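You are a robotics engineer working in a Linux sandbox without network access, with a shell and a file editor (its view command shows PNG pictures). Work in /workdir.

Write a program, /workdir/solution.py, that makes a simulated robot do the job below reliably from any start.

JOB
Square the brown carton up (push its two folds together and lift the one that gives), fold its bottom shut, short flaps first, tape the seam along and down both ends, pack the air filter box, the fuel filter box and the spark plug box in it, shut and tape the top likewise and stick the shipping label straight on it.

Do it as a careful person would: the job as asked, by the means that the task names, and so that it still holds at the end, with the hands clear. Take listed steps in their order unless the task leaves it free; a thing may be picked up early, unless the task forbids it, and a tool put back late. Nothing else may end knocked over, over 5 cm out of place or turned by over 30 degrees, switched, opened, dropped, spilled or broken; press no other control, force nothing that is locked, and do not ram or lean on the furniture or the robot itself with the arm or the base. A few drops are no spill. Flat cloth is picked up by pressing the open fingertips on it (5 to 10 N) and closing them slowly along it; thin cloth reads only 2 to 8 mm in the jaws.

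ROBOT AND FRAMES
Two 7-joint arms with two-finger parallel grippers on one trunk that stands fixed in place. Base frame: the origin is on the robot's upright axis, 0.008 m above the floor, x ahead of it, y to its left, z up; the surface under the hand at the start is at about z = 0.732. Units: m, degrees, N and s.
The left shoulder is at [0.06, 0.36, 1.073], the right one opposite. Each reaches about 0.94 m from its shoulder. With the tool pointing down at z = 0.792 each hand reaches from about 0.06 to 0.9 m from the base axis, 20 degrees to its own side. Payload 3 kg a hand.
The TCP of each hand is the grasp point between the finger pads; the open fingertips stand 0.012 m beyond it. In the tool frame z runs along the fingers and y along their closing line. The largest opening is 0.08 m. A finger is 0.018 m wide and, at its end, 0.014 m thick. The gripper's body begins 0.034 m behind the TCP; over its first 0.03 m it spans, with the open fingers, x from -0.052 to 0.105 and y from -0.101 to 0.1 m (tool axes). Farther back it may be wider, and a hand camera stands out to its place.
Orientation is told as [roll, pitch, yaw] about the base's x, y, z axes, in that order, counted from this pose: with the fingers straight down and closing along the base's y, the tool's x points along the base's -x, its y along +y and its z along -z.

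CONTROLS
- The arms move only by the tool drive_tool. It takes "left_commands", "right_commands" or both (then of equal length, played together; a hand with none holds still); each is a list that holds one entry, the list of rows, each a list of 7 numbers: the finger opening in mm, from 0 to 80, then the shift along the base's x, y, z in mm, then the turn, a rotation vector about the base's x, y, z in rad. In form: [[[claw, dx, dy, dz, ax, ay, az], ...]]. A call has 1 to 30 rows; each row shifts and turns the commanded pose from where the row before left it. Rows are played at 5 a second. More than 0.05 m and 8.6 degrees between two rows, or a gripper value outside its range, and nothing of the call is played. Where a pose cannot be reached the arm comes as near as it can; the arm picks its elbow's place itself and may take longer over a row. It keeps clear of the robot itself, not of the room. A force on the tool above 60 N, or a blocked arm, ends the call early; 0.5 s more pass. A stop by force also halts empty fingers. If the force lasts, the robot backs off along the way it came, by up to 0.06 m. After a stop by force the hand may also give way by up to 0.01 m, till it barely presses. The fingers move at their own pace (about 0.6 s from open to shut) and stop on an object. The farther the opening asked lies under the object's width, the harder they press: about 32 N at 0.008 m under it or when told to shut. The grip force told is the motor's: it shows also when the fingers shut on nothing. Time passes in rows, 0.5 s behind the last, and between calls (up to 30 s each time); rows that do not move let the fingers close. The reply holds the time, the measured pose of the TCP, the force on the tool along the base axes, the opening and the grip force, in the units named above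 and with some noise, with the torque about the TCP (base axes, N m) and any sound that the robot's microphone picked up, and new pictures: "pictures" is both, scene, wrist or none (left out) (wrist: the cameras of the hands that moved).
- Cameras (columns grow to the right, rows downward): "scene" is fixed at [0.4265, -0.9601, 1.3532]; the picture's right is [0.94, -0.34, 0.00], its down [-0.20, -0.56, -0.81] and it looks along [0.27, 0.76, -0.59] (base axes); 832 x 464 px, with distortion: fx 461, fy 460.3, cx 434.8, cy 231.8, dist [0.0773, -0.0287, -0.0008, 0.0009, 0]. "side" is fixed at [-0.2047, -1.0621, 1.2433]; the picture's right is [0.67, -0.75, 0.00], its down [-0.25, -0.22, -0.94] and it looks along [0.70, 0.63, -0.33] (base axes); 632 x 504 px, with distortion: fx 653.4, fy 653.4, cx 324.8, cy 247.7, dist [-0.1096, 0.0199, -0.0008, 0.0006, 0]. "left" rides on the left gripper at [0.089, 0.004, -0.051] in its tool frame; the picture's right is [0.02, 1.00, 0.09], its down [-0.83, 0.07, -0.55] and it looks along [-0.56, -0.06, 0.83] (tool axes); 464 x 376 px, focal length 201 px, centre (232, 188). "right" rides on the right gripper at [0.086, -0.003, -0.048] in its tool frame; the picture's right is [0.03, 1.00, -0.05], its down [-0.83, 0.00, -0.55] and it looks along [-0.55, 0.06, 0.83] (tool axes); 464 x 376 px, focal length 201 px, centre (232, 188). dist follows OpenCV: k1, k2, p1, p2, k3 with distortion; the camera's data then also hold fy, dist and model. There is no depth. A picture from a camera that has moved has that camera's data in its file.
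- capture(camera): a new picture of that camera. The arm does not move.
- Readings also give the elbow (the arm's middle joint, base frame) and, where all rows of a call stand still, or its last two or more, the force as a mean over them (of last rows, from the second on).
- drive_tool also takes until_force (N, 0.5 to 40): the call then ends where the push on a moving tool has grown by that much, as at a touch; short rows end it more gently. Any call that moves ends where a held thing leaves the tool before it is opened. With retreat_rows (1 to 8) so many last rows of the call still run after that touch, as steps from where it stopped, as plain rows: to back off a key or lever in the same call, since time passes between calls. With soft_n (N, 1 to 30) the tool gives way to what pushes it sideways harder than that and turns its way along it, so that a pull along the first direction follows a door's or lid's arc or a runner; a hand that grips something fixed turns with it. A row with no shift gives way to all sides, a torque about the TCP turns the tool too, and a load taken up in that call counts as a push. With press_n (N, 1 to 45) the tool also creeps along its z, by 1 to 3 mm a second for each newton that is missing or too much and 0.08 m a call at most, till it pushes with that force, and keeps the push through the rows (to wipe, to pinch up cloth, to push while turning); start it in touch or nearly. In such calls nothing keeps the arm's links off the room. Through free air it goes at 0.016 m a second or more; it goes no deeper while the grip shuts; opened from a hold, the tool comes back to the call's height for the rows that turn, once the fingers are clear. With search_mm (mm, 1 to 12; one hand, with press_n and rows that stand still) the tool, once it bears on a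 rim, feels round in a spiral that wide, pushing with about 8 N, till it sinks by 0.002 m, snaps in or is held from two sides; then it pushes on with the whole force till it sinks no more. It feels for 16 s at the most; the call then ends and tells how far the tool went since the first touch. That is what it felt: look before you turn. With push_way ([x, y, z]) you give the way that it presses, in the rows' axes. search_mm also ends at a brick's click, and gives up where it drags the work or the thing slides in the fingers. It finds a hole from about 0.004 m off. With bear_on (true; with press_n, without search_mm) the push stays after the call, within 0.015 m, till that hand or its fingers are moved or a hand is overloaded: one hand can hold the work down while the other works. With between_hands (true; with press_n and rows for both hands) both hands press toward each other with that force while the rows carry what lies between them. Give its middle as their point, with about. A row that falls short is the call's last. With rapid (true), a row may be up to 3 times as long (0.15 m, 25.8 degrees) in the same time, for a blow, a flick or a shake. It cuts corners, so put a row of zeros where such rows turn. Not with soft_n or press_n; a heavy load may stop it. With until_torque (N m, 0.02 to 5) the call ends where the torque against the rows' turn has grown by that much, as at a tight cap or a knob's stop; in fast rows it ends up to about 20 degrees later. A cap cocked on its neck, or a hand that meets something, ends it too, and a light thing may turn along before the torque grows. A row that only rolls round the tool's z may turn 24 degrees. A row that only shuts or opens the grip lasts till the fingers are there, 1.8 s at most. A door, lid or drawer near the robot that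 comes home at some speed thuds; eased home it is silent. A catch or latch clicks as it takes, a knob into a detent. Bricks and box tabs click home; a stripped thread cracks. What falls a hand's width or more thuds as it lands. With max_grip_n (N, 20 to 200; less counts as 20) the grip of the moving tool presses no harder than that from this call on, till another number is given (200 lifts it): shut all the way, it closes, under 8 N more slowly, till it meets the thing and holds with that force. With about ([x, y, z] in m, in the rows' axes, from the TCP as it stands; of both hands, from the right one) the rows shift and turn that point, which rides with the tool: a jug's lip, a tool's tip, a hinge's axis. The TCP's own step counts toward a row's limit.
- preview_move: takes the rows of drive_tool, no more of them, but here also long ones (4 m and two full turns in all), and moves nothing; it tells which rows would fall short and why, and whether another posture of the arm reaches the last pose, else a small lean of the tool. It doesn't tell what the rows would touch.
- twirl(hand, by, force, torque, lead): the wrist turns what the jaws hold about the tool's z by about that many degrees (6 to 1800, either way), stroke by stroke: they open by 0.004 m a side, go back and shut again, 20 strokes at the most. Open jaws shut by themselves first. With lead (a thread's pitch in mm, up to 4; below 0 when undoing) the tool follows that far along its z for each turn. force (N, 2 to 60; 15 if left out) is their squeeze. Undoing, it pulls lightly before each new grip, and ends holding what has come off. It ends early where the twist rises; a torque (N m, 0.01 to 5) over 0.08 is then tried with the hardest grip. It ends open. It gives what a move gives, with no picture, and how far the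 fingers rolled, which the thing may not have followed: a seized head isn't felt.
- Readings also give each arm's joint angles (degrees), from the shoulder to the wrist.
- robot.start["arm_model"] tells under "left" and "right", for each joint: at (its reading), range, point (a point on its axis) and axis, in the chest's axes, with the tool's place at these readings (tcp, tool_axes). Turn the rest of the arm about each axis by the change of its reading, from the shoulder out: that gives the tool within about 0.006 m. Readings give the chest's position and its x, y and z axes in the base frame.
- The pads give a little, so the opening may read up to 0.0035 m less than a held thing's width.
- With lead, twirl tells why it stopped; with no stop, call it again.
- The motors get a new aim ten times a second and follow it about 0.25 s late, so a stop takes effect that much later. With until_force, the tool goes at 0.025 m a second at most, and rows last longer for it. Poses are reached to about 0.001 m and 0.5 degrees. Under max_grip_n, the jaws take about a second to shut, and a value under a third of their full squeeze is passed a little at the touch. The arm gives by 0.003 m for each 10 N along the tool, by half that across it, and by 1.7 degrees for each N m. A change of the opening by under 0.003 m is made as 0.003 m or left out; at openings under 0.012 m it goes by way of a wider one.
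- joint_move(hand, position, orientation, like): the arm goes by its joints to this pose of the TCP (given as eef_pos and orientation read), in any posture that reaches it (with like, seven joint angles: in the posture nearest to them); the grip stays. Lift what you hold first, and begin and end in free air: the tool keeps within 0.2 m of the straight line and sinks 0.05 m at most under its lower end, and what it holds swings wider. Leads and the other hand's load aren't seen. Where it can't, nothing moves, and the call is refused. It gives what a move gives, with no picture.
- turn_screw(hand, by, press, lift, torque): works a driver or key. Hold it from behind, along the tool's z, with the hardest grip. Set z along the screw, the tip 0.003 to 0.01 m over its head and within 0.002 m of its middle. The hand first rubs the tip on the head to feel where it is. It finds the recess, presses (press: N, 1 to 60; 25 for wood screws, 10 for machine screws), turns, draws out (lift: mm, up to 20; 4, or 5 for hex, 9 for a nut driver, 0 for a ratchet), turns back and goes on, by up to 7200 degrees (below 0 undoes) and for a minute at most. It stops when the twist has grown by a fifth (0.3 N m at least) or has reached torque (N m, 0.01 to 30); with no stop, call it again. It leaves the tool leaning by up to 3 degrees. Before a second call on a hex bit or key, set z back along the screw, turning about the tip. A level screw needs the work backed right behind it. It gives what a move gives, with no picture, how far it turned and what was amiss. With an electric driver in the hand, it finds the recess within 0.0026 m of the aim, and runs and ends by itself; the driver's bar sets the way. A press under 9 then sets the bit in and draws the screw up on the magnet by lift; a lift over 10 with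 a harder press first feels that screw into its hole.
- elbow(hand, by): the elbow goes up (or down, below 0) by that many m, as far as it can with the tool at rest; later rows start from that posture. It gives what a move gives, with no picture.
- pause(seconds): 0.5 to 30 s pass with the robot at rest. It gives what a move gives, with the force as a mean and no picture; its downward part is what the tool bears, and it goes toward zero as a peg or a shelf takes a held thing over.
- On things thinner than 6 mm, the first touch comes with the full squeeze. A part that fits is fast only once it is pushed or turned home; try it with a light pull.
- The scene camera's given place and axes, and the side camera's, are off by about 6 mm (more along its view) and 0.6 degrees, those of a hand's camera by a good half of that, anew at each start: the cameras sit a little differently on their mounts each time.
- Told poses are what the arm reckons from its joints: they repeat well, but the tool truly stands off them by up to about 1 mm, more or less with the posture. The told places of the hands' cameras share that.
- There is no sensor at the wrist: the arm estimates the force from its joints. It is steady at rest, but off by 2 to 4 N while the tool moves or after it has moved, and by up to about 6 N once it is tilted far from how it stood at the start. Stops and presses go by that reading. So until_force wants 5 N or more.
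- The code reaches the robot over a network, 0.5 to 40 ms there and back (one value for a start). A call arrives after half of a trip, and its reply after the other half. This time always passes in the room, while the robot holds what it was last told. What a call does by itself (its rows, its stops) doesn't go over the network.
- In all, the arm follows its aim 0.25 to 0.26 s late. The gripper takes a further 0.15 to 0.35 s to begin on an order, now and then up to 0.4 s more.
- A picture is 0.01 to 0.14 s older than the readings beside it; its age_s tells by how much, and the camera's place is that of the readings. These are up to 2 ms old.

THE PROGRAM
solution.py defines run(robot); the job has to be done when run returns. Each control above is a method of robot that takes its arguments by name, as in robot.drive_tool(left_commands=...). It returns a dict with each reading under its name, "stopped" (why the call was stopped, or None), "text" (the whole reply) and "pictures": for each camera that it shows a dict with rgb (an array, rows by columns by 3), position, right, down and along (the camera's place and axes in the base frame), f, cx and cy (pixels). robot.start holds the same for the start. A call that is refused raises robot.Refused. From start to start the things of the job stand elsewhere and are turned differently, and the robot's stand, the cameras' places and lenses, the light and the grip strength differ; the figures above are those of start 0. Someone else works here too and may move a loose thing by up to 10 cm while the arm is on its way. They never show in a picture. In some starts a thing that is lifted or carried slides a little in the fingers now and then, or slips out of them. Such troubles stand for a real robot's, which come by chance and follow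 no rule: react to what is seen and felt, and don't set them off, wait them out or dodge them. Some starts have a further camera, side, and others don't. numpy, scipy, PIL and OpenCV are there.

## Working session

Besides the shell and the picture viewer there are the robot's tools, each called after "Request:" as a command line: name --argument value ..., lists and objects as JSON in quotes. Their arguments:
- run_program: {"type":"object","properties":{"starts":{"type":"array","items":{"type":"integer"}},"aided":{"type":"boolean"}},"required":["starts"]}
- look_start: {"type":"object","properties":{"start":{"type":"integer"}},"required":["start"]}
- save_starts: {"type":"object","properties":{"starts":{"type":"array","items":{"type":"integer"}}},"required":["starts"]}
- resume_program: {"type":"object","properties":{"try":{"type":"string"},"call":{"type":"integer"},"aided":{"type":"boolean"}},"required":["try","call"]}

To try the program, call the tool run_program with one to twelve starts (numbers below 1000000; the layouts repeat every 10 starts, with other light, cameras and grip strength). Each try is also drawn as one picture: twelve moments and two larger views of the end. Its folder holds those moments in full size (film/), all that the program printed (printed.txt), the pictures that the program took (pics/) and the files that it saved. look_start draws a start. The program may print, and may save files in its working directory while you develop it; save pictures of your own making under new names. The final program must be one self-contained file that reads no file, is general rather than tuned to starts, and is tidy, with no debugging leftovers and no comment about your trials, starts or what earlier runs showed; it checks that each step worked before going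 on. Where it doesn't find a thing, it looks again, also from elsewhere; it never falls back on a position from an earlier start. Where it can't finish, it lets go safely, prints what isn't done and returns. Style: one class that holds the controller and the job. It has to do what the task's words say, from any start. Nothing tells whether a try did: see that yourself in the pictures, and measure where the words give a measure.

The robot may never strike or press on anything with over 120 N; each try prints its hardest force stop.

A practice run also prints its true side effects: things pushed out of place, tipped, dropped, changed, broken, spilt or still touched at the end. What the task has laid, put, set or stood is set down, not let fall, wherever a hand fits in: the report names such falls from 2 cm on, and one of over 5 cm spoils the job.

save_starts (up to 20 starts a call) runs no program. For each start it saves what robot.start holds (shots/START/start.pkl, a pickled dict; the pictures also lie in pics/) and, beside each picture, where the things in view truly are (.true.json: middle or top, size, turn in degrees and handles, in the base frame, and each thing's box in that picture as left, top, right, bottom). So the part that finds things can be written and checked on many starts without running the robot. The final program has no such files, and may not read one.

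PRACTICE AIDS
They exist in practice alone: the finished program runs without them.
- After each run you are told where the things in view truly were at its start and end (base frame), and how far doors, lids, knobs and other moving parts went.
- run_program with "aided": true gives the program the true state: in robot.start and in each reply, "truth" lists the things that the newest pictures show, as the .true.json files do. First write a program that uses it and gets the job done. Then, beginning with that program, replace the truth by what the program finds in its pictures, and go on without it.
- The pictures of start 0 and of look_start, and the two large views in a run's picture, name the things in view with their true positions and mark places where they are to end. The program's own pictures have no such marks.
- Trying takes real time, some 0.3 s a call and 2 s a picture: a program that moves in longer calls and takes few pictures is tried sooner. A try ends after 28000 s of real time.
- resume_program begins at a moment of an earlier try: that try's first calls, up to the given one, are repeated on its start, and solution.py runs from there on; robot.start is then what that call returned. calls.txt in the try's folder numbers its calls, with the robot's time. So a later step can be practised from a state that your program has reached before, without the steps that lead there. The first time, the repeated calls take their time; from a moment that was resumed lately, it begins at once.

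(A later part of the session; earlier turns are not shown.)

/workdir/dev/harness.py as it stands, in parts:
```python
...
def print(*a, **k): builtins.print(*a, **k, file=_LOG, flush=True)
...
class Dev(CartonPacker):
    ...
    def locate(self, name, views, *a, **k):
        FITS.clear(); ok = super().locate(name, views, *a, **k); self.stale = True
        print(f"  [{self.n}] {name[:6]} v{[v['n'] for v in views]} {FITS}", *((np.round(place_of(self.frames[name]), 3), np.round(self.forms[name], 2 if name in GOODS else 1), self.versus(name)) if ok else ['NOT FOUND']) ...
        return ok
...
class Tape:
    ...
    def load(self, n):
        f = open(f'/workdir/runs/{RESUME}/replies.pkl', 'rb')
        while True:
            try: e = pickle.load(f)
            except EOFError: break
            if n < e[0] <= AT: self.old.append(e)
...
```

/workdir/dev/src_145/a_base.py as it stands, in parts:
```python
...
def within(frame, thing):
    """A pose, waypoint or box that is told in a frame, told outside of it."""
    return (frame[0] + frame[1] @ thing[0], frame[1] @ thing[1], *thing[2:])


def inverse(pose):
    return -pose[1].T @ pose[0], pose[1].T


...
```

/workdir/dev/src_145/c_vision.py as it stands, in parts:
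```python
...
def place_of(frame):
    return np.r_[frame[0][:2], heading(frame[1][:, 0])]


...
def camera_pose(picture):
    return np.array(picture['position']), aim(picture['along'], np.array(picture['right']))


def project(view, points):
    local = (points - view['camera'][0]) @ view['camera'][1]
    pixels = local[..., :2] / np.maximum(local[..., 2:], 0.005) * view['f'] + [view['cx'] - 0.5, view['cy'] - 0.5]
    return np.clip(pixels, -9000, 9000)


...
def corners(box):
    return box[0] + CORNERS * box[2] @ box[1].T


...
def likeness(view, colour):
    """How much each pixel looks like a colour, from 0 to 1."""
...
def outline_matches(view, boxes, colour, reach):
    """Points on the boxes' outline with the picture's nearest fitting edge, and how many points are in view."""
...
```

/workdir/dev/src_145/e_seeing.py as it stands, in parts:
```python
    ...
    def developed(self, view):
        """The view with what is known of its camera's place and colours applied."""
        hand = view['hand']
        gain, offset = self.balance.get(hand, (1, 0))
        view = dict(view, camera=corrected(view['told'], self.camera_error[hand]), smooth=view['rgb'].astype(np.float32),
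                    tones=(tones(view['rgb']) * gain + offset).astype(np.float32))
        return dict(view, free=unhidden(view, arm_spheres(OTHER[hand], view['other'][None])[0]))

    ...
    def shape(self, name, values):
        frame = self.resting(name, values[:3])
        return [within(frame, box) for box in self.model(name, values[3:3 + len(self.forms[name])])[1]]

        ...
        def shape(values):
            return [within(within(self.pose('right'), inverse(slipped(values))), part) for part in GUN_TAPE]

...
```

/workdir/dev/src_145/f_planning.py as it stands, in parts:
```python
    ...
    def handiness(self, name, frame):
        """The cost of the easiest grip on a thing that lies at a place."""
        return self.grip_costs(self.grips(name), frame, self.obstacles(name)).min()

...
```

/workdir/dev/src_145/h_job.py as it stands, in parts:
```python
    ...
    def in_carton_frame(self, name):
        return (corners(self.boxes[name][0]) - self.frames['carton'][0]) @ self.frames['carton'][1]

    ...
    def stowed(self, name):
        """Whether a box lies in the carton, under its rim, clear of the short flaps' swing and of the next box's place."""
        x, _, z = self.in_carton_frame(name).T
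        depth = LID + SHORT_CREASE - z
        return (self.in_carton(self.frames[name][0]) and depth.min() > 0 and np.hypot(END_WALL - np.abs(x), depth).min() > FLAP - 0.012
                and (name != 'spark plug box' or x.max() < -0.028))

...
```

View /workdir/pics/o.png

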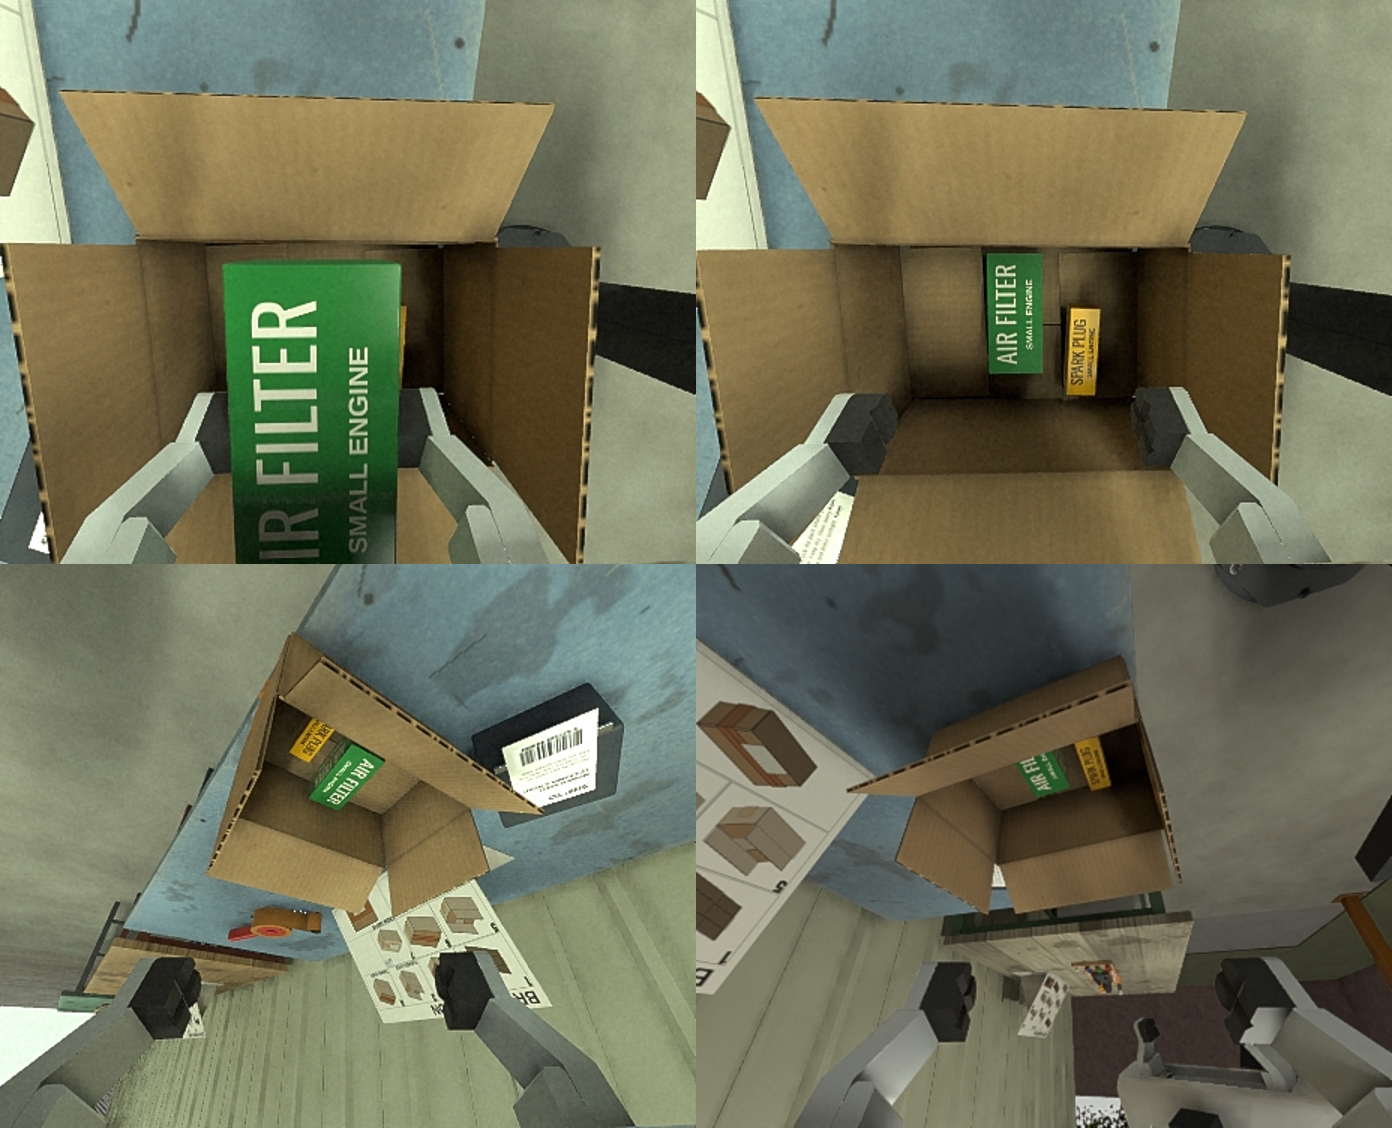

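```bash
cd /workdir && cat dev/harness.py; cat dev/replay.py; cat runs/146_start200/pics/599_left.json; ls runs/147*
```

```text
# ================= development harness
import pickle, os, time, builtins, traceback
np.set_printoptions(precision=4, suppress=True, linewidth=170)
_LOG = open('log.txt', 'w')
def print(*a, **k): builtins.print(*a, **k, file=_LOG, flush=True)
TRUE_NAMES = {'gun': 'red tape gun', 'label': 'shipping label', 'feeder': 'shipping label', 'board': 'leaflet'}
def true_carton(T):
    t = {k[13:]: v for k, v in T.items() if k.startswith('brown')}
    th = [t[k]['now'] if k != 'back wall' else 180 - t[k]['now'] for k in ('left wall', 'right wall', 'back wall') if k in t]
    th = th[0] if th else 90.
    s, h, e = 0.075 * cos(th), 0.075 * sin(th), 0.0017
    mid = dict(front=np.array([-s, 0, -h - e]), back=np.array([s, 0, h + e]), right=np.array([0.11 + e, 0, 0]), left=np.array([-0.11 - e, 0, 0]))
    A, B = [], []
    for k, v in t.items():
        w = k.split()
        if k == '': A.append(mid['front']); B.append(v['centre'])
        elif w[-1] == 'wall': A += [mid[w[0]], mid[w[0]] - 0.05 * Y]; B += [v['centre'], np.array(v['centre']) + 0.05 * np.array(v['axis'])]
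        elif w[-1] == 'flap': A.append(mid[w[0]] + Y * (1 if w[1] == 'top' else -1) * (0.0505 if w[0] in ('front', 'back') else 0.047)); B.append(v['pivot'])
    if len(A) < 4: return None
    A, B = np.array(A), np.array(B)
    R = Rotation.align_vectors(B - B.mean(0), A - A.mean(0))[0].as_matrix(); C = B.mean(0) - R @ A.mean(0)
    return C, R, th, {k: v for k, v in t.items() if 'flap' in k}, C + R @ mid['front']
class Dev(CartonPacker):
    n = 0; truth = {}; verbose = False; stale = True
    def call(self, control, **a):
        self.n += 1
        try: r = super().call(control, **a)
        except RuntimeError as e: self.n -= 1; print(f'   [{self.n}] {str(e)[:170]}'); raise
        if control == 'capture':
            self.truth = {**({} if self.stale else self.truth), **{t['name']: t for t in r.get('truth') or ()}}; self.stale = False
            return r
        ex = [l[:150] for l in r['text'].split('\n') if not l.startswith(('t:', 'left_', 'right_', 'chest', 'stops so far', 'stopped', 'heard: rip', 'right joints allow', 'left joints allow', 'hardest press'))]
        f = max(np.linalg.norm(self.force(h)) for h in HANDS)
        if ex or f > 35 or r['stopped'] and 'until_force' not in a: print(f'   [{self.n}] {control} F{f:.0f}', (r['stopped'] or '')[:110], ex)
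        if self.verbose: self.tell()
        return r
    def tell(self, tag=''):
        F = self.frames['carton']
        print(f'   [{self.n}]', tag, *[f"{h[0].upper()} {(within(inverse(F), self.pose(h))[0] * 1000).round(1)} F{(self.force(h) @ F[1]).round(1)} g{self.gap(h) * 1000:.0f}" for h in HANDS])
    def picture(self, hand):
        v = super().picture(hand); v['n'] = self.n
        pickle.dump({k: x for k, x in v.items() if k not in ('smooth', 'tones', 'free')}, open(f'v{self.n}.pkl', 'wb'))
        return v
    def peek(self, tag='', cam='scene'):
        self.stale = True; p = self.call('capture', camera=cam)['pictures'][cam]; pickle.dump(p, open(f'p{self.n}.pkl', 'wb'))
        print(f'   [{self.n}] peek', tag, self.versus('carton')); self.stale = True
    def versus(self, name):
        if name not in self.frames: return ''
        F = self.frames[name]
        if name == 'carton':
            t = true_carton(self.truth)
            if not t: return ''
            C, R, th, flaps, front = t; out = f'true th {th:.1f} at {((C if self.middle else front) - F[0]) @ F[1] * 1000 // 0.1 / 10} yaw {wrap(heading(R[:, 0]) - place_of(F)[2], 0, 180):.1f}'
            if self.middle:
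                up = [v for v in flaps.values() if v['pivot'][2] > C[2]]
                out += f' tilt {np.degrees(np.arccos(min(abs(R[2, 1]), 1))):.1f} flaps ' + str([next((round(v['now']) for v in up if (np.array(v['pivot']) - C) @ F[1] @ d > 0.05), None) for d in (-Y, X, Y, -X)])
            return out
        t = self.truth.get(TRUE_NAMES.get(name, name))
        if not t: return ''
        p = np.array(t['handles'][0] if name == 'gun' else t['centre'])
        return f"true at {(p - F[0]) @ F[1] * 1000 // 0.1 / 10} yaw {wrap(t['yaw'] + 90 * (name in ('label', 'feeder', 'board')) - place_of(F)[2], 0, 180):.1f}" + (f" scale {max(t['size']) / GOODS[name][0]:.3f} tilt {t.get('tilt')}" if name in GOODS else '')
    def locate(self, name, views, *a, **k):
        FITS.clear(); ok = super().locate(name, views, *a, **k); self.stale = True
        print(f"  [{self.n}] {name[:6]} v{[v['n'] for v in views]} {FITS}", *((np.round(place_of(self.frames[name]), 3), np.round(self.forms[name], 2 if name in GOODS else 1), self.versus(name)) if ok else ['NOT FOUND']))
        return ok
    def run(self, first=0, last=99):
        for i, (name, *step) in list(enumerate(self.steps()))[first:last + 1]:
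            pickle.dump({k: v for k, v in self.__dict__.items() if k != 'robot'}, open(f'step{i}.pkl', 'wb'))
            print(f"STEP {i} {name} (call {self.n}, t {self.reading['t']:.0f}, cpu {time.process_time():.0f})")
            try: self.attempt(*step, **({'tries': TRIES} if TRIES else {}))
            except Exception: print(*traceback.format_exc().splitlines()[-1 if 'RuntimeError' in traceback.format_exc()[-300:] else -9:], sep='\n'); return
        pickle.dump({k: v for k, v in self.__dict__.items() if k != 'robot'}, open(f'step{i + 1}.pkl', 'wb'))
        print(f"END (call {self.n}, t {self.reading['t']:.0f}, cpu {time.process_time():.0f})")
FITS = []; _fit = fit_outline
def fit_outline(*a, **k):
    r = _fit(*a, **k); FITS.append(round(float(r[1]), 2)); return r
class Tape:
    """Records the replies; with AT, first plays those of the earlier run up to that call."""
    def __init__(self, robot):
        self.robot, self.start, self.Refused, self.out, self.old = robot, robot.start, robot.Refused, open('replies.pkl', 'wb'), []
    def load(self, n):
        f = open(f'/workdir/runs/{RESUME}/replies.pkl', 'rb')
        while True:
            try: e = pickle.load(f)
            except EOFError: break
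            if n < e[0] <= AT: self.old.append(e)
    def __getattr__(self, control):
        def call(**a):
            if self.old:
                _, c, r = self.old.pop(0); assert c == control, (self.job.n, c, control)
            else:
                try: r = getattr(self.robot, control)(**a)
                except self.Refused as e: r = str(e)
            pickle.dump((self.job.n, control, r), self.out); self.out.flush()
            if isinstance(r, str): raise self.Refused(r)
            return r
        return call
def run(robot):
    robot = Tape(robot)
    if RESUME:
        j = Dev.__new__(Dev); j.__dict__.update(pickle.load(open(f'/workdir/runs/{RESUME}/step{FIRST}.pkl', 'rb'))); j.robot = robot; j.verbose = False; j.patch()
    else: j = Dev(robot)
    robot.job = j
    if AT: robot.load(j.n)
    j.run(FIRST, LAST)
_cg = Dev.check_gun_grip
def check_grip(self, view, hand='right'):
    views = [view]
    FITS.clear(); a = self.held[hand][1]
    try: _cg(self, view)
    finally: b = self.held[hand][1]; print(f"  [{self.n}] grip v{[v['n'] for v in views]} {FITS}", ((b[0] - a[0]) * 1000).round(1), np.degrees(rotvec(b[1] @ a[1].T))[1].round(1))
Dev.check_gun_grip = check_grip
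def goods(self):
    self.stale = True; self.call('capture', camera='scene'); self.call('capture', camera='left'); self.call('capture', camera='right'); F = self.frames['carton']
    print('   goods', self.versus('carton'), *[f"\n     {n[:3]} {((np.array(t['centre']) - F[0]) @ F[1] * 1000).round()} yaw {wrap(t['yaw'] - place_of(F)[2], 0, 90):.0f} tilt {t.get('tilt')}" for n in GOODS for t in [self.truth.get(n)] if t])
Dev.goods = goods
def patch(self):
    self.__dict__.setdefault('stances', dict.fromkeys(self.forms, 0)); self.__dict__.setdefault('flaws', [])
    if 'feeder' not in self.forms:
        for d in (self.frames, self.boxes): d['feeder'] = d.pop('label')
        self.forms['feeder'] = []; self.stances['feeder'] = 0
Dev.patch = patch
def confirm_carton(self):
    V = [self.picture(hand) for hand in HANDS]; share, _, values = self.fit('carton', V, place_of(self.frames['carton']))
    print(f"  [{self.n}] confirm {share:.2f} {apart(self.resting('carton', values[:3]), self.frames['carton']) * 1000:.0f}")
    if share < 0.3 or apart(self.resting('carton', values[:3]), self.frames['carton']) > 0.015:
        self.find('carton')
        raise RuntimeError('the carton is not where it was')
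Dev.confirm_carton = confirm_carton
def let_go(self, hand, opening):
    n = self.held[hand][0]
    if n in GOODS: print(f"  [{self.n}] release {n[:3]} {GOODS[n][1] * self.forms[n][0] * 1000:.1f} gap {self.gap(hand) * 1000:.1f} F {self.reading[hand + '_grasp_force']:.1f}")
    CartonPacker.let_go(self, hand, opening)
Dev.let_go = let_go
def patch(self):
    self.__dict__.setdefault('clinging', set())
Dev.patch = patch
def drag(self, name, goal, *a):
    print(f"  [{self.n}] drag {name[:3]} to", np.round(place_of(goal), 3)); return CartonPacker.drag(self, name, goal, *a)
Dev.drag = drag
# python3 dev/replay.py RUN FIRST LAST AT [hook.py]: plays recorded replies offline through the current src
import sys,os,glob,types,tempfile
os.chdir(tempfile.mkdtemp())
run_,FIRST,LAST,AT=sys.argv[1],*map(int,sys.argv[2:5])
exec(''.join(open(f).read() for f in sorted(glob.glob(os.environ.get('SRC','/workdir/src')+'/*.py')))+open('/workdir/dev/harness.py').read())
_LOG=sys.stdout
for h in sys.argv[5:]: exec(open('/workdir/'+h).read())
RESUME=os.path.basename(glob.glob(f'/workdir/runs/{run_}*')[0]); TRIES=4
class Stop(BaseException): pass
class Dummy:
    start=None
    class Refused(Exception): pass
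    def __getattr__(self,n): raise Stop
try: run(Dummy())
except Stop: pass
{"position": [0.6122, -0.2232, 1.0238], "right": [-0.9953, 0.0865, 0.0425], "down": [0.0906, 0.9898, 0.1099], "along": [-0.0325, 0.1133, -0.993], "f": 202.2, "cx": 232.0, "cy": 188.0, "age_s": 0.027}calls.txt
film
film.png
log.txt
pics
printed.txt
replies.pkl
solution.py
step0.pkl
step1.pkl
step10.pkl
step11.pkl
step12.pkl
step13.pkl
step14.pkl
step2.pkl
step3.pkl
step4.pkl
step5.pkl
step6.pkl
step7.pkl
step8.pkl
step9.pkl
v102.pkl
v106.pkl
v108.pkl
v110.pkl
v113.pkl
v118.pkl
v129.pkl
v131.pkl
v133.pkl
v135.pkl
v145.pkl
v148.pkl
v151.pkl
v168.pkl
v17.pkl
v170.pkl
v178.pkl
v180.pkl
v188.pkl
v19.pkl
v190.pkl
v196.pkl
v198.pkl
v2.pkl
v200.pkl
v202.pkl
v204.pkl
v206.pkl
v208.pkl
v21.pkl
v210.pkl
v212.pkl
v217.pkl
v218.pkl
v23.pkl
v235.pkl
v238.pkl
v243.pkl
v244.pkl
v251.pkl
v255.pkl
v260.pkl
v261.pkl
v27.pkl
v270.pkl
v273.pkl
v275.pkl
v277.pkl
v280.pkl
v281.pkl
v286.pkl
v288.pkl
v29.pkl
v295.pkl
v296.pkl
v305.pkl
v307.pkl
v31.pkl
v310.pkl
v311.pkl
v316.pkl
v318.pkl
v322.pkl
v324.pkl
v326.pkl
v329.pkl
v33.pkl
v334.pkl
v345.pkl
v347.pkl
v349.pkl
v35.pkl
v353.pkl
v354.pkl
v37.pkl
v39.pkl
v394.pkl
v396.pkl
v399.pkl
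v4.pkl
v401.pkl
v403.pkl
v408.pkl
v409.pkl
v41.pkl
v416.pkl
v420.pkl
v425.pkl
v426.pkl
v43.pkl
v433.pkl
v437.pkl
v440.pkl
v441.pkl
v446.pkl
v448.pkl
v45.pkl
v450.pkl
v452.pkl
v454.pkl
v456.pkl
v458.pkl
v461.pkl
v47.pkl
v475.pkl
v481.pkl
v484.pkl
v486.pkl
v488.pkl
v49.pkl
v490.pkl
v492.pkl
v495.pkl
v51.pkl
v512.pkl
v518.pkl
v54.pkl
v6.pkl
v74.pkl
v76.pkl
v78.pkl
v8.pkl
v81.pkl
v84.pkl
```

```bash
cd /workdir && cat src/c_vision.py
```

```text
# ---------------------------------------------------------------- shapes, as lists of boxes

def level_frame(x, y, yaw, z):
    return np.array([x, y, z]), joint_turn(np.radians(yaw), 2)


def place_of(frame):
    return np.r_[frame[0][:2], heading(frame[1][:, 0])]


def carton_tube(angle, upper, lower):
    """Walls and flaps round the z axis. The flaps' angles go: long at -y, short at +x, long at +y, short at -x."""
    ahead = np.array([cos(angle), sin(angle), 0])
    corner, panels = -LENGTH / 2 * X - WIDTH / 2 * ahead, []
    for i, (along, size) in enumerate(((X, LENGTH), (ahead, WIDTH), (-X, LENGTH), (-ahead, WIDTH))):
        out, crease = np.array([along[1], -along[0], 0]), SHORT_CREASE if i % 2 else LONG_CREASE
        middle = corner + size / 2 * along + CARD / 2 * out
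        panels.append((middle, np.array([along, out, Z]).T, np.array([size / 2, CARD / 2, crease])))
        for up, folded in ((Z, upper[i]), (-Z, lower[i])):
            span, face = cos(folded) * up - sin(folded) * out, cos(folded) * out + sin(folded) * up
            panels.append((middle + crease * up + FLAP / 2 * span, np.array([along, face, span]).T,
                           np.array([size / 2 - 0.003 * (i % 2), CARD / 2, FLAP / 2])))
        corner = corner + size * along
    return panels


def lying_carton(angle):
    frame = WIDTH / 2 * (cos(angle) * X + sin(angle) * Z) + CARD * Z, turn(X, 90)
    return [within(frame, panel) for panel in carton_tube(angle, [0] * 4, [0] * 4)]


def standing_carton(middle, angle, flaps):
    """The height of its middle tells how it stands: on its open top flaps, on its far end or on its bottom."""
    frame = middle * Z, turn(Y, 90 * (middle == ON_END))
    return [within(frame, panel) for panel in carton_tube(angle, flaps, [90 * (middle == LID)] * 4)]


def block(size, x=0.0, y=0.0, base=0.0):
    return np.array([x, y, base + size[2] / 2]), np.eye(3), np.array(size) / 2


def drum(middle, radius, half, count=8):
    size = np.array([radius, radius * np.tan(np.pi / 2 / count), half])
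    return [(middle, turn(Z, 180 * i / count), size) for i in range(count)]


GUN_HANDLE = block((0.126, 0.0215, 0.028), 0.005, base=GUN_HEIGHT - 0.014)
GUN_RED_PARTS = [GUN_HANDLE, *drum(GUN_ROLL + 0.0232 * Z, 0.0377, 0.0002)]
GUN_TAPE = [*drum(GUN_ROLL, 0.054, 0.024), *drum(GUN_ROLLER, ROLLER_RADIUS, 0.024, 4),
            (np.array([0.2017, 0.009, GUN_HEIGHT]), turn(Z, -63), np.array([0.05, 0.0003, 0.024]))]
GUN_PLATE = [block((0.102, 0.06, 0.003), 0.108, 0.011), (np.array([0.187, -0.004, 0.002]), turn(Z, -27), np.array([0.05, 0.015, 0.002]))]
GUN_BODY = [GUN_HANDLE, block((0.09, 0.05, 0.058), 0.205, -0.02),
            *[(GUN_ROLL, turn(Z, a), np.array([0.056, 0.023, GUN_HEIGHT])) for a in range(0, 180, 45)]]
LABEL_SHEET, HANGING_LABEL = block(LABEL + 0.0002 * Z), block((0.08, LABEL[1], 0.1), -0.017, base=-0.1)
WAITING_LABEL = shifted(LABEL_SHEET, (FEEDER[2] - 0.0005) * Z)
FEEDER_BODY = block(FEEDER, LABEL_OVERHANG)
LABEL_PLACE = 0.025 * Y + 2 * LID * Z, np.eye(3)
PEELING_ROOM = block((0.17, 0.07, 0.1), -LABEL[0] / 2 - 0.085)
BOARD_FACE = within((0 * X, turn(Y, 30)), block((0.004, 0.42, 0.32)))
FLAT_CARTON = block((LENGTH + WIDTH, 2 * ON_FLAPS, 0.012), WIDTH / 2)


# ---------------------------------------------------------------- the room that work takes
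# Each is told by its outermost poses, the spheres round what is moved, and the box that the table has to bear.

def squaring_work():
    folds = {'left': [at_fold(-1, 15, x, 0.0035) for x in (-0.145, -0.1)],
             'right': [at_fold(1, 15, 0.28, 0.007)] + [at_lifted_fold(angle, 0, 0) for angle in (50, 90, 135)]}
    clamp = clamping_paths(X, ON_END, [(ON_SIDE * Z, 20, 0.03), (ON_SIDE * Z, 20, -0.01), (0.17 * Z, 0, 0)])
    spare_reach = placed((0.03 * Y, np.eye(3)), folds)
    return joined(folds, spare_reach, clamp), filled(block((0.49, 2 * ON_FLAPS, 0.03), 0.02)), block((LENGTH + WIDTH, 0.17, 0), WIDTH / 2)


def sliding_room(start, end):
    flat = filled(FLAT_CARTON, 0.006)
    return np.vstack([placed_spheres(blend(start, end, share), flat) for share in (0.2, 0.5, 1)])


def closing_work():
    paths = [clamping_paths(-Y, ON_SIDE, [(ON_FLAPS * Z, 45, 0.03), (0.185 * Z, 0, 0), (ON_END * Z, -45, 0.03),
                                          (ON_END * Z - 0.035 * X, 60, 0.03), (0.087 * Z, -30, 0.03)])]
    crosswise = 0 * X, turn(Z, -QUARTER_TURN)
    paths.append(placed(crosswise, clamping_paths(X, ON_END, [(0.17 * Z, -50, 0), (ON_FLAPS * Z, -70, 0.03)])))
    pinch = pinching_paths(ON_FLAPS, (0, 0), 0, 0)
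    paths += [pinch, placed(crosswise, pinch)]
    stowing = shifted(packing_poses('spark plug box', 'left', 0.01)[-1], 0.012 * X)
    paths.append({'left': [within(stowing, box_grip(GOODS['spark plug box'], 1, along=PACKING_OFFSET))]})
    room = [within((0 * X, turn(Z, -yaw)), block((2 * ON_END, 2 * ON_SIDE, 0.02), base=0.03)) for yaw in np.linspace(0, QUARTER_TURN, 4)]
    for middle in (ON_FLAPS, LID):
        guns = [gun_at(middle, *stage) for stage in ((0.153, 0.08, 96), (0.145, -0.05, 96), (0.02, 0.009, 96), (-0.05, 0.006, 40),
                                                     (-0.131, 0, 40), (-0.122, -0.045, 40), (-0.15, -0.045, 58))]
        room += [within(guns[1], box) for box in GUN_BODY[1:3]]
        paths += [long_flap_paths(middle, [(-0.012, 0.09, 20), pulling_out(85), (0.09, 0.018, 45), pushing_in(100)]),
                  short_flap_paths(middle, [(0, 0.085, 0.008), (0, 0.05, 0.008), (90, 0.03, 0), (160, 0.03, 0)]),
                  {'right': [within(gun, gun_grip()) for gun in guns] + [within(guns[4], gun_grip(19))],
                   'left': [on_lid(middle, -0.08, 0, 0), on_lid(middle, 0.04, 0.05, 0, 26)]}]
    return joined(*paths), np.vstack([filled(box) for box in room]), block((LENGTH, WIDTH, 0))


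def flipping_work():
    return {'right': flipping_path()}, filled(block((0.34, 0.17, 0.06), 0.1)), block((0.42, 0.17, 0), 0.06)


def labelling_work():
    paths = placed(LABEL_PLACE, {hand: [*laying_path(SIDE[hand]), pressing(0.04 * X, 0, 0, 0)] for hand in HANDS})
    clamp = clamping_paths(-Y, ON_SIDE, [(0.08 * Z, 0, gap) for gap in (0.03, -0.008)])
    return joined(paths, clamp), filled(block((LENGTH, WIDTH, 0.05))), block((LENGTH, WIDTH, 0))


# ---------------------------------------------------------------- pictures
# A view is a picture with its camera's pose, its tones (warmth, greenness, lightness) and the mask of
# what the robot doesn't hide. Maps lie on the table's plane.

CELL = 0.004
GRID = np.stack(np.meshgrid(np.arange(0.3, 1.3, CELL), np.arange(-1.2, 0.7, CELL), [0.0], indexing='ij'), -1)[:, :, 0]
CORNERS = np.array(list(itertools.product((-1.0, 1.0), repeat=3)))
EDGES = [(a, b) for a, b in itertools.combinations(CORNERS, 2) if (a != b).sum() == 1]


def camera_pose(picture):
    return np.array(picture['position']), aim(picture['along'], np.array(picture['right']))


def project(view, points):
    local = (points - view['camera'][0]) @ view['camera'][1]
    pixels = local[..., :2] / np.maximum(local[..., 2:], 0.005) * view['f'] + [view['cx'] - 0.5, view['cy'] - 0.5]
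    return np.clip(pixels, -9000, 9000)


def sample(image, pixels, outside=0):
    flat = pixels.astype(np.float32).reshape(len(pixels), -1, 2)
    values = cv2.remap(image, flat, None, cv2.INTER_LINEAR, borderValue=outside)
    return values.reshape(pixels.shape[:-1] + image.shape[2:])


def corners(box):
    return box[0] + CORNERS * box[2] @ box[1].T


def rays_meet(eye, rays, boxes, reach=np.inf):
    met = np.zeros(rays.shape[:-1], bool)
    for middle, axes, half in boxes:
        origin, way = (eye - middle) @ axes, rays @ axes + 1e-12
        a, b = (-half - origin) / way, (half - origin) / way
        met |= np.maximum(np.minimum(a, b).max(-1), 0) < np.minimum(np.maximum(a, b).min(-1), reach)
    return met


def covered(view, pixels, boxes):
    """Which pixels the boxes cover."""
    rays = np.column_stack([(pixels - [view['cx'] - 0.5, view['cy'] - 0.5]) / view['f'], np.ones(len(pixels))])
    return rays_meet(view['camera'][0], rays @ view['camera'][1].T, boxes)


def in_sight(view, points):
    """Which points have none of the view's screens between them and the camera."""
    return ~rays_meet(view['camera'][0], points - view['camera'][0], view.get('screens', ()), 0.98)


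def tones(rgb):
    red, green, blue = np.log(cv2.GaussianBlur(rgb.astype(np.float32), (0, 0), 0.8) + 6).transpose(2, 0, 1)
    return np.dstack([red - blue, green - (red + blue) / 2, (red + green + blue) / 3])


def above(value, limit, width):
    return np.clip(0.5 + (value - limit) / width, 0, 1)


def likeness(view, colour):
    """How much each pixel looks like a colour, from 0 to 1."""
    warm, green, light = view['tones'].transpose(2, 0, 1)
    tests = {
        'table': lambda: above(-0.1, warm, 0.14) * above(light, -0.6, 0.2),
        'any': lambda: above(warm, -0.1, 0.14),
        'card': lambda: above(warm, 0.38, 0.2) * above(green, -0.22, 0.1),
        'tape': lambda: above(warm, 0.83, 0.2),
        'red': lambda: above(warm, 0.45, 0.3) * above(-0.11, green, 0.15),
        'white': lambda: above(light, 0.1, 0.3) * above(0.4, np.abs(warm - 0.1), 0.15),
        'pale': lambda: above(warm, -0.08, 0.14) * above(0.45, warm, 0.15) * above(light, -0.4, 0.3),
        'dark': lambda: above(-0.3, light, 0.3) * above(0.45, np.abs(warm + 0.1), 0.15),
        'spark plug box': lambda: above(warm, 0.5, 0.3) * above(green - 0.12 * warm, 0.105, 0.12) * above(light, -1.15, 0.4),
        'air filter box': lambda: above(0.3, warm, 0.2) * above(green, 0.23, 0.15),
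        'fuel filter box': lambda: above(-0.6, warm + 0.7 * green, 0.25),
    }
    return tests[colour]().astype(np.float32)


def unhidden(view, other_arm):
    """The mask of the pixels that neither the camera's own hand nor the other arm hides."""
    mask = np.ones(view['rgb'].shape[:2], np.uint8)
    half = view['gap'] / 2
    parts = [corners(block((0.056, 0.21, 0.02), base=-0.055))]
    for side in (-1, 1):
        tip = corners(block((0.019, 0.015, 0.022), y=side * (half + 0.007), base=-0.01))
        parts.append(np.vstack([tip, corners(block((0.024, 0.022, 0.016), y=side * (half + 0.017), base=-0.04))]))
    for part in parts:
        pixels = project(view, view['tool'][0] + part @ view['tool'][1].T)
        cv2.fillConvexPoly(mask, cv2.convexHull(pixels.astype(np.int32)), 0)
    for sphere in other_arm:
        offset = sphere[:3] - view['camera'][0]
        depth = offset @ view['camera'][1][:, 2]
        if depth > 0.45 * np.linalg.norm(offset):
            radius = 1.15 * view['f'] * sphere[3] * np.linalg.norm(offset) / depth ** 2
            cv2.circle(mask, project(view, sphere[:3]).astype(int).tolist(), int(radius), 0, -1)
    return cv2.erode(mask, np.ones((15, 15), np.uint8)).astype(np.float32)


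def footprints(views, colour, levels):
    """A map from -1 to 1 of where the colour shows at all the given levels; 0 where nothing is seen."""
    total, count = 0, 0
    for view in views:
        like = cv2.morphologyEx(likeness(view, colour), cv2.MORPH_CLOSE, np.ones((9, 9), np.uint8))
        pixels = [project(view, GRID + level * Z) for level in levels]
        seen = np.min([sample(view['free'], p) for p in pixels], axis=0)
        seen[seen > 0] *= in_sight(view, GRID[seen > 0] + levels[0] * Z)
        total = total + seen * (2 * np.min([sample(like, p) for p in pixels], axis=0) - 1)
        count = count + seen
    return (total / np.maximum(count, 1)).astype(np.float32)


def stencil(boxes, yaw, grow=0.0):
    """The boxes' footprint, turned and grown, as a map round their frame's origin."""
    reach = int(max(np.linalg.norm(corners(box)[:, :2], axis=1).max() for box in boxes) / CELL) + 9
    cells = np.stack(np.meshgrid(*[np.arange(-reach, reach + 1) * CELL] * 2, [0], indexing='ij'), -1)[:, :, 0]
    cells = cells @ turn(Z, yaw)
    inside = [(np.abs((cells - middle * LEVEL) @ axes) <= half + grow)[..., :2].all(-1) for middle, axes, half in boxes]
    return np.any(inside, axis=0).astype(np.float32)


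def mean_under(chart, weights):
    return cv2.filter2D(chart, -1, weights / weights.sum(), borderType=cv2.BORDER_CONSTANT)


def stands_out(chart, boxes, yaw):
    """For each place on a map, how well the boxes' footprint fits there, up to 1. What is unseen counts as rather unlike."""
    inside, chart = stencil(boxes, yaw), np.where(chart == 0, np.float32(-0.7), chart)
    return (mean_under(chart, inside) - mean_under(chart, stencil(boxes, yaw, 0.016) - inside)) / 2


def best_place(score, yaws):
    """The x, y and yaw where a map that depends on the yaw is highest, and its value there."""
    charts = np.array([score(yaw) for yaw in yaws])
    k, i, j = np.unravel_index(charts.argmax(), charts.shape)
    return [*GRID[i, j, :2], yaws[k]], charts[k, i, j]


def outline_points(boxes, owner, local):
    middles, axes, halves = (np.array(part)[owner] for part in zip(*boxes))
    return middles + np.einsum('nij,nj->ni', axes, local * halves)


def outline_matches(view, boxes, colour, reach):
    """Points on the boxes' outline with the picture's nearest fitting edge, and how many points are in view."""
    owner, local, ahead = [], [], []
    for (i, box), (a, b) in itertools.product(enumerate(boxes), EDGES):
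        count = int(np.linalg.norm((b - a) * box[2]) / 0.006)
        for share in (np.arange(count) + 0.5) / max(count, 1):
            owner.append(i)
            local.append(a + (b - a) * share)
            ahead.append(a + (b - a) * (share + 0.001))
    owner, local = np.array(owner * 2), np.array(local * 2)
    pixels = project(view, outline_points(boxes, owner, local))
    normal = unit(project(view, outline_points(boxes, owner, np.array(ahead * 2))) - pixels + 1e-9)[:, ::-1] * [1, -1]
    normal[len(normal) // 2:] *= -1
    keep = np.minimum(sample(view['free'], pixels - 3 * normal), sample(view['free'], pixels + 3 * normal)) > 0.99
    keep &= in_sight(view, outline_points(boxes, owner, local))
    for offset, wanted in ((0.05, False), (3, False), (-2, True)):
        keep[keep] = covered(view, (pixels + offset * normal)[keep], boxes) == wanted
    owner, local, pixels, normal = owner[keep], local[keep], pixels[keep], normal[keep]
    if not keep.any():
        return owner, local, pixels, normal, 0
    steps = np.arange(-reach - 3, reach + 3.1, 0.5)
    lines = pixels[:, None] + steps[:, None] * normal[:, None]
    aside = normal[:, None, ::-1] * [1, -1]
    profile = np.mean([sample(view['smooth'], lines + k * aside) for k in (-1, 0, 1)], axis=0)
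    slope = np.linalg.norm(ndimage.gaussian_filter1d(profile, 1.2, axis=1, order=1), axis=-1)
    like = sample(likeness(view, colour), lines)
    drop = np.roll(like, 5, axis=1) - np.roll(like, -5, axis=1)
    peak = (slope >= np.roll(slope, 1, axis=1)) & (slope > np.roll(slope, -1, axis=1)) & (np.abs(steps) <= reach)
    merit = peak * (drop > 0.3) * (sample(view['free'], lines) > 0.99) * drop * slope / (1 + (steps / reach) ** 2)
    rows = np.flatnonzero(merit.max(1) > 0)
    best = merit[rows].argmax(1)
    before, at, after = (slope[rows, best + k] for k in (-1, 0, 1))
    found = steps[best] + 0.25 * (before - after) / (before - 2 * at + after - 1e-9)
    return owner[rows], local[rows], pixels[rows] + found[:, None] * normal[rows], normal[rows], len(pixels)


def corrected(told, error):
    return within(told, (error[:3], Rotation.from_rotvec(error[3:]).as_matrix()))


def fit_outline(views, shape, colour, guess, spread, reaches=(12, 7, 4, 3), camera=None):
    """Fits shape(values), a list of boxes, to the views; camera(view, values) may move their cameras too.

    Returns the values and the share of the outline that was found.
    """
    guess, spread = np.array(guess, float), np.array(spread, float)

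    def seen(scaled):
        values = guess + scaled * spread
        return shape(values), [dict(view, camera=camera(view, values)) if camera else view for view in views]

    def misses(scaled):
        boxes, moved = seen(scaled)
        return np.concatenate([((project(view, outline_points(boxes, owner, local)) - pixels) * normal).sum(1)
                               for view, (owner, local, pixels, normal, _) in zip(moved, matches)])

    scaled = np.zeros(len(guess))
    for reach in reaches:
        boxes, moved = seen(scaled)
        matches = [outline_matches(view, boxes, colour, reach) for view in moved]
        miss = misses(scaled)
        slopes = np.array([(misses(scaled + 0.001 * e) - miss) / 0.001 for e in np.eye(len(guess))]).T
        change = 0 * scaled
        for softness in np.geomspace(reach, reach / 4, 6):
            weighted = slopes.T / (1 + ((miss + slopes @ change) / softness) ** 2) ** 2 / 4
            change = -np.linalg.solve(weighted @ slopes + np.eye(len(guess)), weighted @ miss + scaled)
        scaled = scaled + change
    share = (np.abs(misses(scaled)) < reaches[-1] / 1.5).sum() / max(sum(match[-1] for match in matches), 15)
    return guess + scaled * spread, share
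```

```bash
cd /workdir && cat > dev/off.py <<'EOF'
# exec: job(run, step) -> Dev object with the recorded state; pic(j, run, n) -> view from a clean run's picture
import sys,os,glob,tempfile,json
os.chdir(tempfile.mkdtemp())
exec(''.join(open(f).read() for f in sorted(glob.glob('/workdir/src/*.py')))+open('/workdir/dev/harness.py').read())
_LOG=sys.stdout
from PIL import Image
def job(run,step):
    j=Dev.__new__(Dev); j.__dict__.update(pickle.load(open(glob.glob(f'/workdir/runs/{run}*')[0]+f'/step{step}.pkl','rb'))); j.truth={}; return j
def pic(j,run,n,gap=.08):
    p=glob.glob(glob.glob(f'/workdir/runs/{run}*')[0]+f'/pics/{n:03d}_*.png')[0]; hand=p[:-4].split('_')[-1]
    d=json.load(open(p[:-3]+'json')); d['rgb']=np.array(Image.open(p).convert('RGB')); told=camera_pose(d)
    return j.developed(dict(d,hand=hand,told=told,tool=within(told,inverse(j.mount[hand])),gap=gap,other=np.radians([-8,-17,1,145,0,52,-7.]),n=n))
EOF
python3 - <<'EOF'
exec(open('/workdir/dev/off.py').read())
j=job('147',14); R='146_start200'; A='air filter box'
print(j.forms, j.table, place_of(j.frames['carton']), place_of(j.frames[A]), place_of(j.frames['spark plug box']))
j.locate('carton',[pic(j,R,603),pic(j,R,605)])
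j.locate('carton',[pic(j,R,593,.05)])
j.locate('spark plug box',[pic(j,R,599)])
for v in ([599],[607,609],[611,614]):
    j.locate(A,[pic(j,R,n) for n in v]); print(j.stances[A], j.stowed(A), j.in_carton_frame(A).min(0), j.in_carton_frame(A).max(0), j.handiness(A,j.frames[A]))
EOF
sed -n '/def handiness/,/^$/p;/def grips/,/^$/p;/def grip_costs/,/^$/p' src/f_planning.py
```

```text
{'carton': array([ 91.7513, -55.5656,  -0.2518, -51.395 ,  -1.5243]), 'gun': array([], dtype=float64), 'feeder': array([], dtype=float64), 'label': [], 'board': array([], dtype=float64), 'spark plug box': array([0.9217]), 'air filter box': array([0.9352]), 'fuel filter box': array([0.9277])} 0.7328 [ 0.6234 -0.1501 -4.9577] [  0.6301  -0.1639 -95.124 ] [  0.5702  -0.1297 -93.2783]
  [518] carton v[603, 605] [0.91] [ 0.626 -0.149 -5.504] [ 92.7 -49.4  -2.8 -51.8   0.3] 
  [518] carton v[593] [0.96] [ 0.624 -0.15  -5.365] [ 92.6 -55.2  -1.  -51.8  -1.2] 
  [518] spark  v[599] [0.64, 0.64, 0.52] [  0.573  -0.125 -96.287] [0.92] 
  [518] air fi v[599] [0.66, 0.66, 0.6, 0.84] [  0.626  -0.193 -94.882] [0.94] 
2 False [-0.0135 -0.0682  0.0068] [ 0.0243 -0.0165  0.1097] 0.7059196798716942
  [518] air fi v[607, 609] [0.21, 0.48, 0.23] NOT FOUND
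2 False [-0.0135 -0.0682  0.0068] [ 0.0243 -0.0165  0.1097] 0.7059196798716942
  [518] air fi v[611, 614] [0.49, 0.68, 0.51, 0.7] [  0.624  -0.164 -93.73 ] [0.94] 
2 False [-0.0179 -0.0404  0.0068] [0.0209 0.0121 0.1097] 0.21019473579211687
    def grips(self, name):
        """The ways to take a thing, as (hand, waypoint in its frame, reluctance); those without reluctance suit its use."""
        if name == 'gun':
            height, slope, roll = GUN_STANCES[self.stances[name]]
            return [('right', within(gun_lying(height, slope), shifted(gun_grip(lean, tilt, way), -0.033 * bool(roll or lean == 30) * X)),
                     abs(lean - 8) / 100 + abs(tilt) / 40)
                    for lean, way in ((8, -1), (-12, -1), (30, -1), (25, 1)) for tilt in (0, -15, 15, -24, 24, -32, 32)]
        size = 2 * self.model(name, self.forms[name])[1][0][2]
        return [(hand, box_grip(size, way, lean, along), reluctance) for hand in HANDS for way in (1, -1)
                for lean, along, reluctance in ((PACKING_LEAN, 0, 0), (PACKING_LEAN, min(PACKING_OFFSET, size[0] / 5), 1), (0, 0, 0.13), (45, 0, 0.09))]

    def handiness(self, name, frame):
        """The cost of the easiest grip on a thing that lies at a place."""
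        return self.grip_costs(self.grips(name), frame, self.obstacles(name)).min()

    def grip_costs(self, grips, frame, obstacles):
        """How hard each grip is for a thing that lies at a place."""
        costs = np.array([reluctance for *_, reluctance in grips], float)
        for hand, opening in {(hand, grip[2]) for hand, grip, _ in grips}:
            rows = np.flatnonzero([(grip[0], grip[1][2]) == (hand, opening) for grip in grips])
            joints, strain = easiest(hand, [shifted(within(frame, grips[i][1]), rise * Z) for rise in (0, 0.05) for i in rows], 60)
            costs[rows] += strain.reshape(2, -1).max(0)
            reached = np.flatnonzero(np.isfinite(costs[rows]))
            spheres = arm_spheres(hand, joints[reached], opening)
            descent = spheres + np.outer(np.linspace(0, 0.1, 4), [0, 0, 1, 0])[:, None, None]
            room = np.minimum(distances(descent, obstacles).min((0, 2)), (spheres[:, :-4, 2] - spheres[:, :-4, 3]).min(1) - self.table)
            costs[rows[reached]] += (np.maximum(0.01 - room, 0) / 0.01) ** 2 + IMPOSSIBLE * (room < -0.009)
        return costs
```

```bash
cd /workdir && cat >> dev/off.py <<'EOF'
def overlay(view,boxes,colour,zoom=5,pad=25):
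    P=np.vstack([project(view,corners(b)) for b in boxes]); lo=np.maximum(P.min(0)-pad,0).astype(int); hi=np.minimum(P.max(0)+pad,[464,376]).astype(int)
    out=[]
    for im in (view['rgb'],np.dstack([likeness(view,colour)*255]*3).astype(np.uint8)):
        im=cv2.resize(im[lo[1]:hi[1],lo[0]:hi[0]],None,fx=zoom,fy=zoom,interpolation=cv2.INTER_NEAREST)
        f=lambda p:tuple(((p-lo+.5)*zoom).astype(int).tolist())
        o,l,px,nm,n=outline_matches(view,boxes,colour,3)
        for b in boxes:
            for a,c in EDGES: cv2.line(im,f(project(view,b[0]+a*b[2]@b[1].T)),f(project(view,b[0]+c*b[2]@b[1].T)),(255,0,0),1)
        for p in px: cv2.circle(im,f(p),3,(255,0,255),-1)
        out.append(im)
    return np.hstack(out)
def save(*ims):
    h=max(i.shape[0] for i in ims); Image.fromarray(np.hstack([np.pad(i,((0,h-i.shape[0]),(0,4),(0,0))) for i in ims])).save('/workdir/pics/o.png')
EOF
python3 - <<'EOF'
exec(open('/workdir/dev/off.py').read())
j=job('147',14); R='146_start200'; A='air filter box'; S='spark plug box'
j.locate('carton',[pic(j,R,593,.05)])
v=pic(j,R,599); j.locate(S,[v]); ims=[]
for N in (A,S):
    v=dict(v,screens=[b for o in ('carton','feeder',*GOODS) if o!=N for b in j.boxes[o]])
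    s,_,val=j.fit(N,[v],place_of(j.frames[N])); print(s,val)
    ims.append(overlay(v,j.shape(N,val),N,4))
save(*ims)
EOF
```

```text
  [518] carton v[593] [0.96] [ 0.624 -0.15  -5.363] [ 92.6 -55.2  -1.  -51.4  -1.3] 
  [518] spark  v[599] [0.62, 0.64, 0.52] [  0.573  -0.125 -96.29 ] [0.92] 
0.6612903225806451 [  0.6324  -0.167  -94.696    0.9352]
0.7142857142857143 [  0.5709  -0.121  -95.9793   0.9217]
```

View /workdir/pics/o.png

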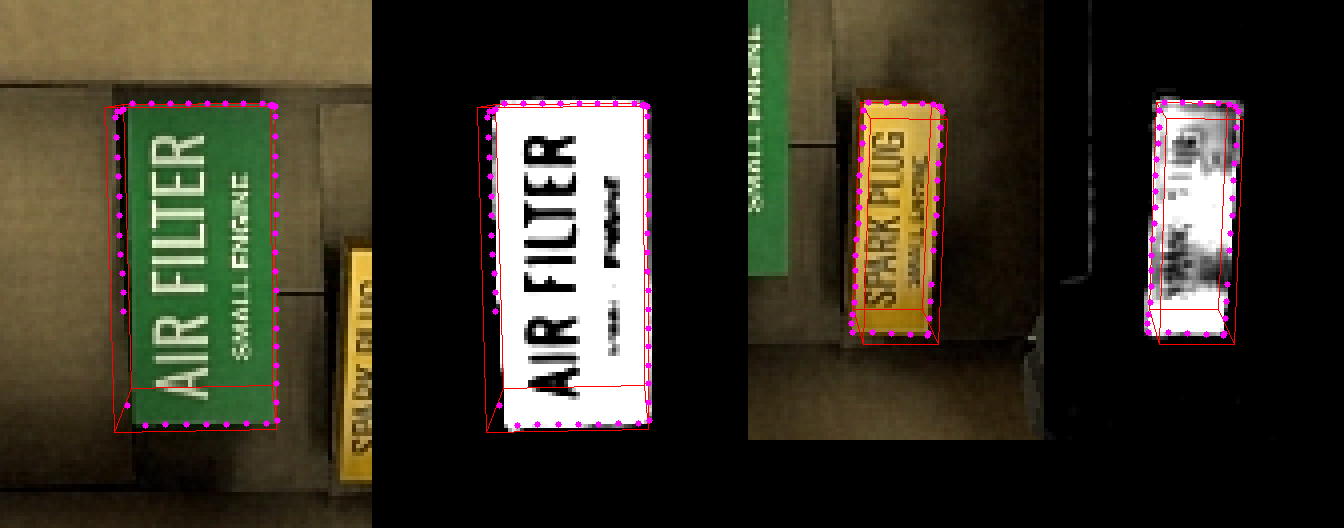

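```bash
cd /workdir && for d in runs/125_* runs/130_* runs/134_* runs/145_* runs/147_*; do awk -v d=${d#runs/} '/^STEP/{s=$2} s>=12&&s<=14&&p{ if (match($0,/\] \[[0-9., ]+\]/)) printf "%s:%s ", $2, substr($0,RSTART+2,RLENGTH-2); p=0} /release/{p=1} END{print d}' $d/log.txt; done | sed 's/carton:[^ ]* //'
```

```text
spark:[0.76, 0.76, 0.39] air:[1.0] fuel:[0.8] 125_start130
spark:[0.93] air:[1.0] fuel:[0.84] 125_start131
spark:[0.64, 0.64, 0.4] air:[1.0] fuel:[0.95] 125_start132
spark:[0.8, 0.8, 0.32] air:[0.98] fuel:[0.88] 125_start133
spark:[1.0] air:[1.0] fuel:[1.0] 125_start134
spark:[0.95] air:[1.0] fuel:[0.94] 125_start135
125_start136
spark:[0.88] air:[1.0] fuel:[0.87] 125_start137
125_start138
125_start139
spark:[0.76, 0.79, 0.31] air:[1.0] fuel:[0.91] 130_start140
spark:[0.78, 0.78, 0.33] air:[1.0] fuel:[0.89] 130_start141
spark:[0.74, 0.74, 0.3] air:[1.0] fuel:[0.95] 130_start142
spark:[0.48, 0.52, 0.45] air:[0.62, 0.62, 0.62, 0.35] fuel:[0.88] 130_start143
spark:[1.0] air:[1.0] fuel:[0.87] 130_start144
spark:[0.68, 0.73, 0.36] air:[1.0] fuel:[0.94] 130_start145
spark:[0.71, 0.71, 0.21] air:[1.0] fuel:[0.91] 130_start146
spark:[0.61, 0.59, 0.28] air:[0.99] fuel:[0.92] 130_start147
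spark:[0.48, 0.48] air:[1.0] fuel:[1.0] 130_start148
spark:[0.87] air:[0.94] fuel:[0.87] 130_start149
spark:[0.86] air:[0.86] fuel:[0.89] 134_start150
spark:[0.5, 0.5, 0.24] air:[1.0] fuel:[0.89] 134_start151
spark:[0.79, 0.76, 0.26] air:[1.0] fuel:[0.84] 134_start152
spark:[0.84] air:[1.0] fuel:[0.9] 134_start153
spark:[0.93] air:[1.0] fuel:[0.98] 134_start154
spark:[0.84] air:[1.0] fuel:[0.92] 134_start155
spark:[0.62, 0.6, 0.33] air:[1.0] fuel:[0.87] 134_start156
spark:[0.76, 0.76, 0.28] air:[1.0] fuel:[0.92] 134_start157
spark:[0.81] air:[1.0] fuel:[0.91] 134_start158
spark:[0.66, 0.64, 0.24] air:[0.77, 0.79, 0.39, 0.33] fuel:[0.94] 134_start159
spark:[1.0] air:[1.0] fuel:[0.89] 145_start160
spark:[0.9] air:[1.0] fuel:[0.93] 145_start161
spark:[0.83] air:[1.0] fuel:[0.84] 145_start162
spark:[1.0] air:[1.0] fuel:[0.83] 145_start163
spark:[0.71, 0.76, 0.31] air:[1.0] fuel:[0.87] 145_start164
spark:[0.92] spark:[0.7, 0.68, 0.35] air:[1.0] fuel:[0.88] 145_start165
spark:[0.95] air:[1.0] fuel:[0.91] 145_start166
spark:[0.64, 0.64, 0.36] air:[0.86] fuel:[0.92] 145_start167
spark:[0.69, 0.71, 0.27] air:[1.0] fuel:[0.98] 145_start168
spark:[0.89] air:[0.89] fuel:[1.0] 145_start169
spark:[0.76, 0.76, 0.45] air:[0.97] 147_start200
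```

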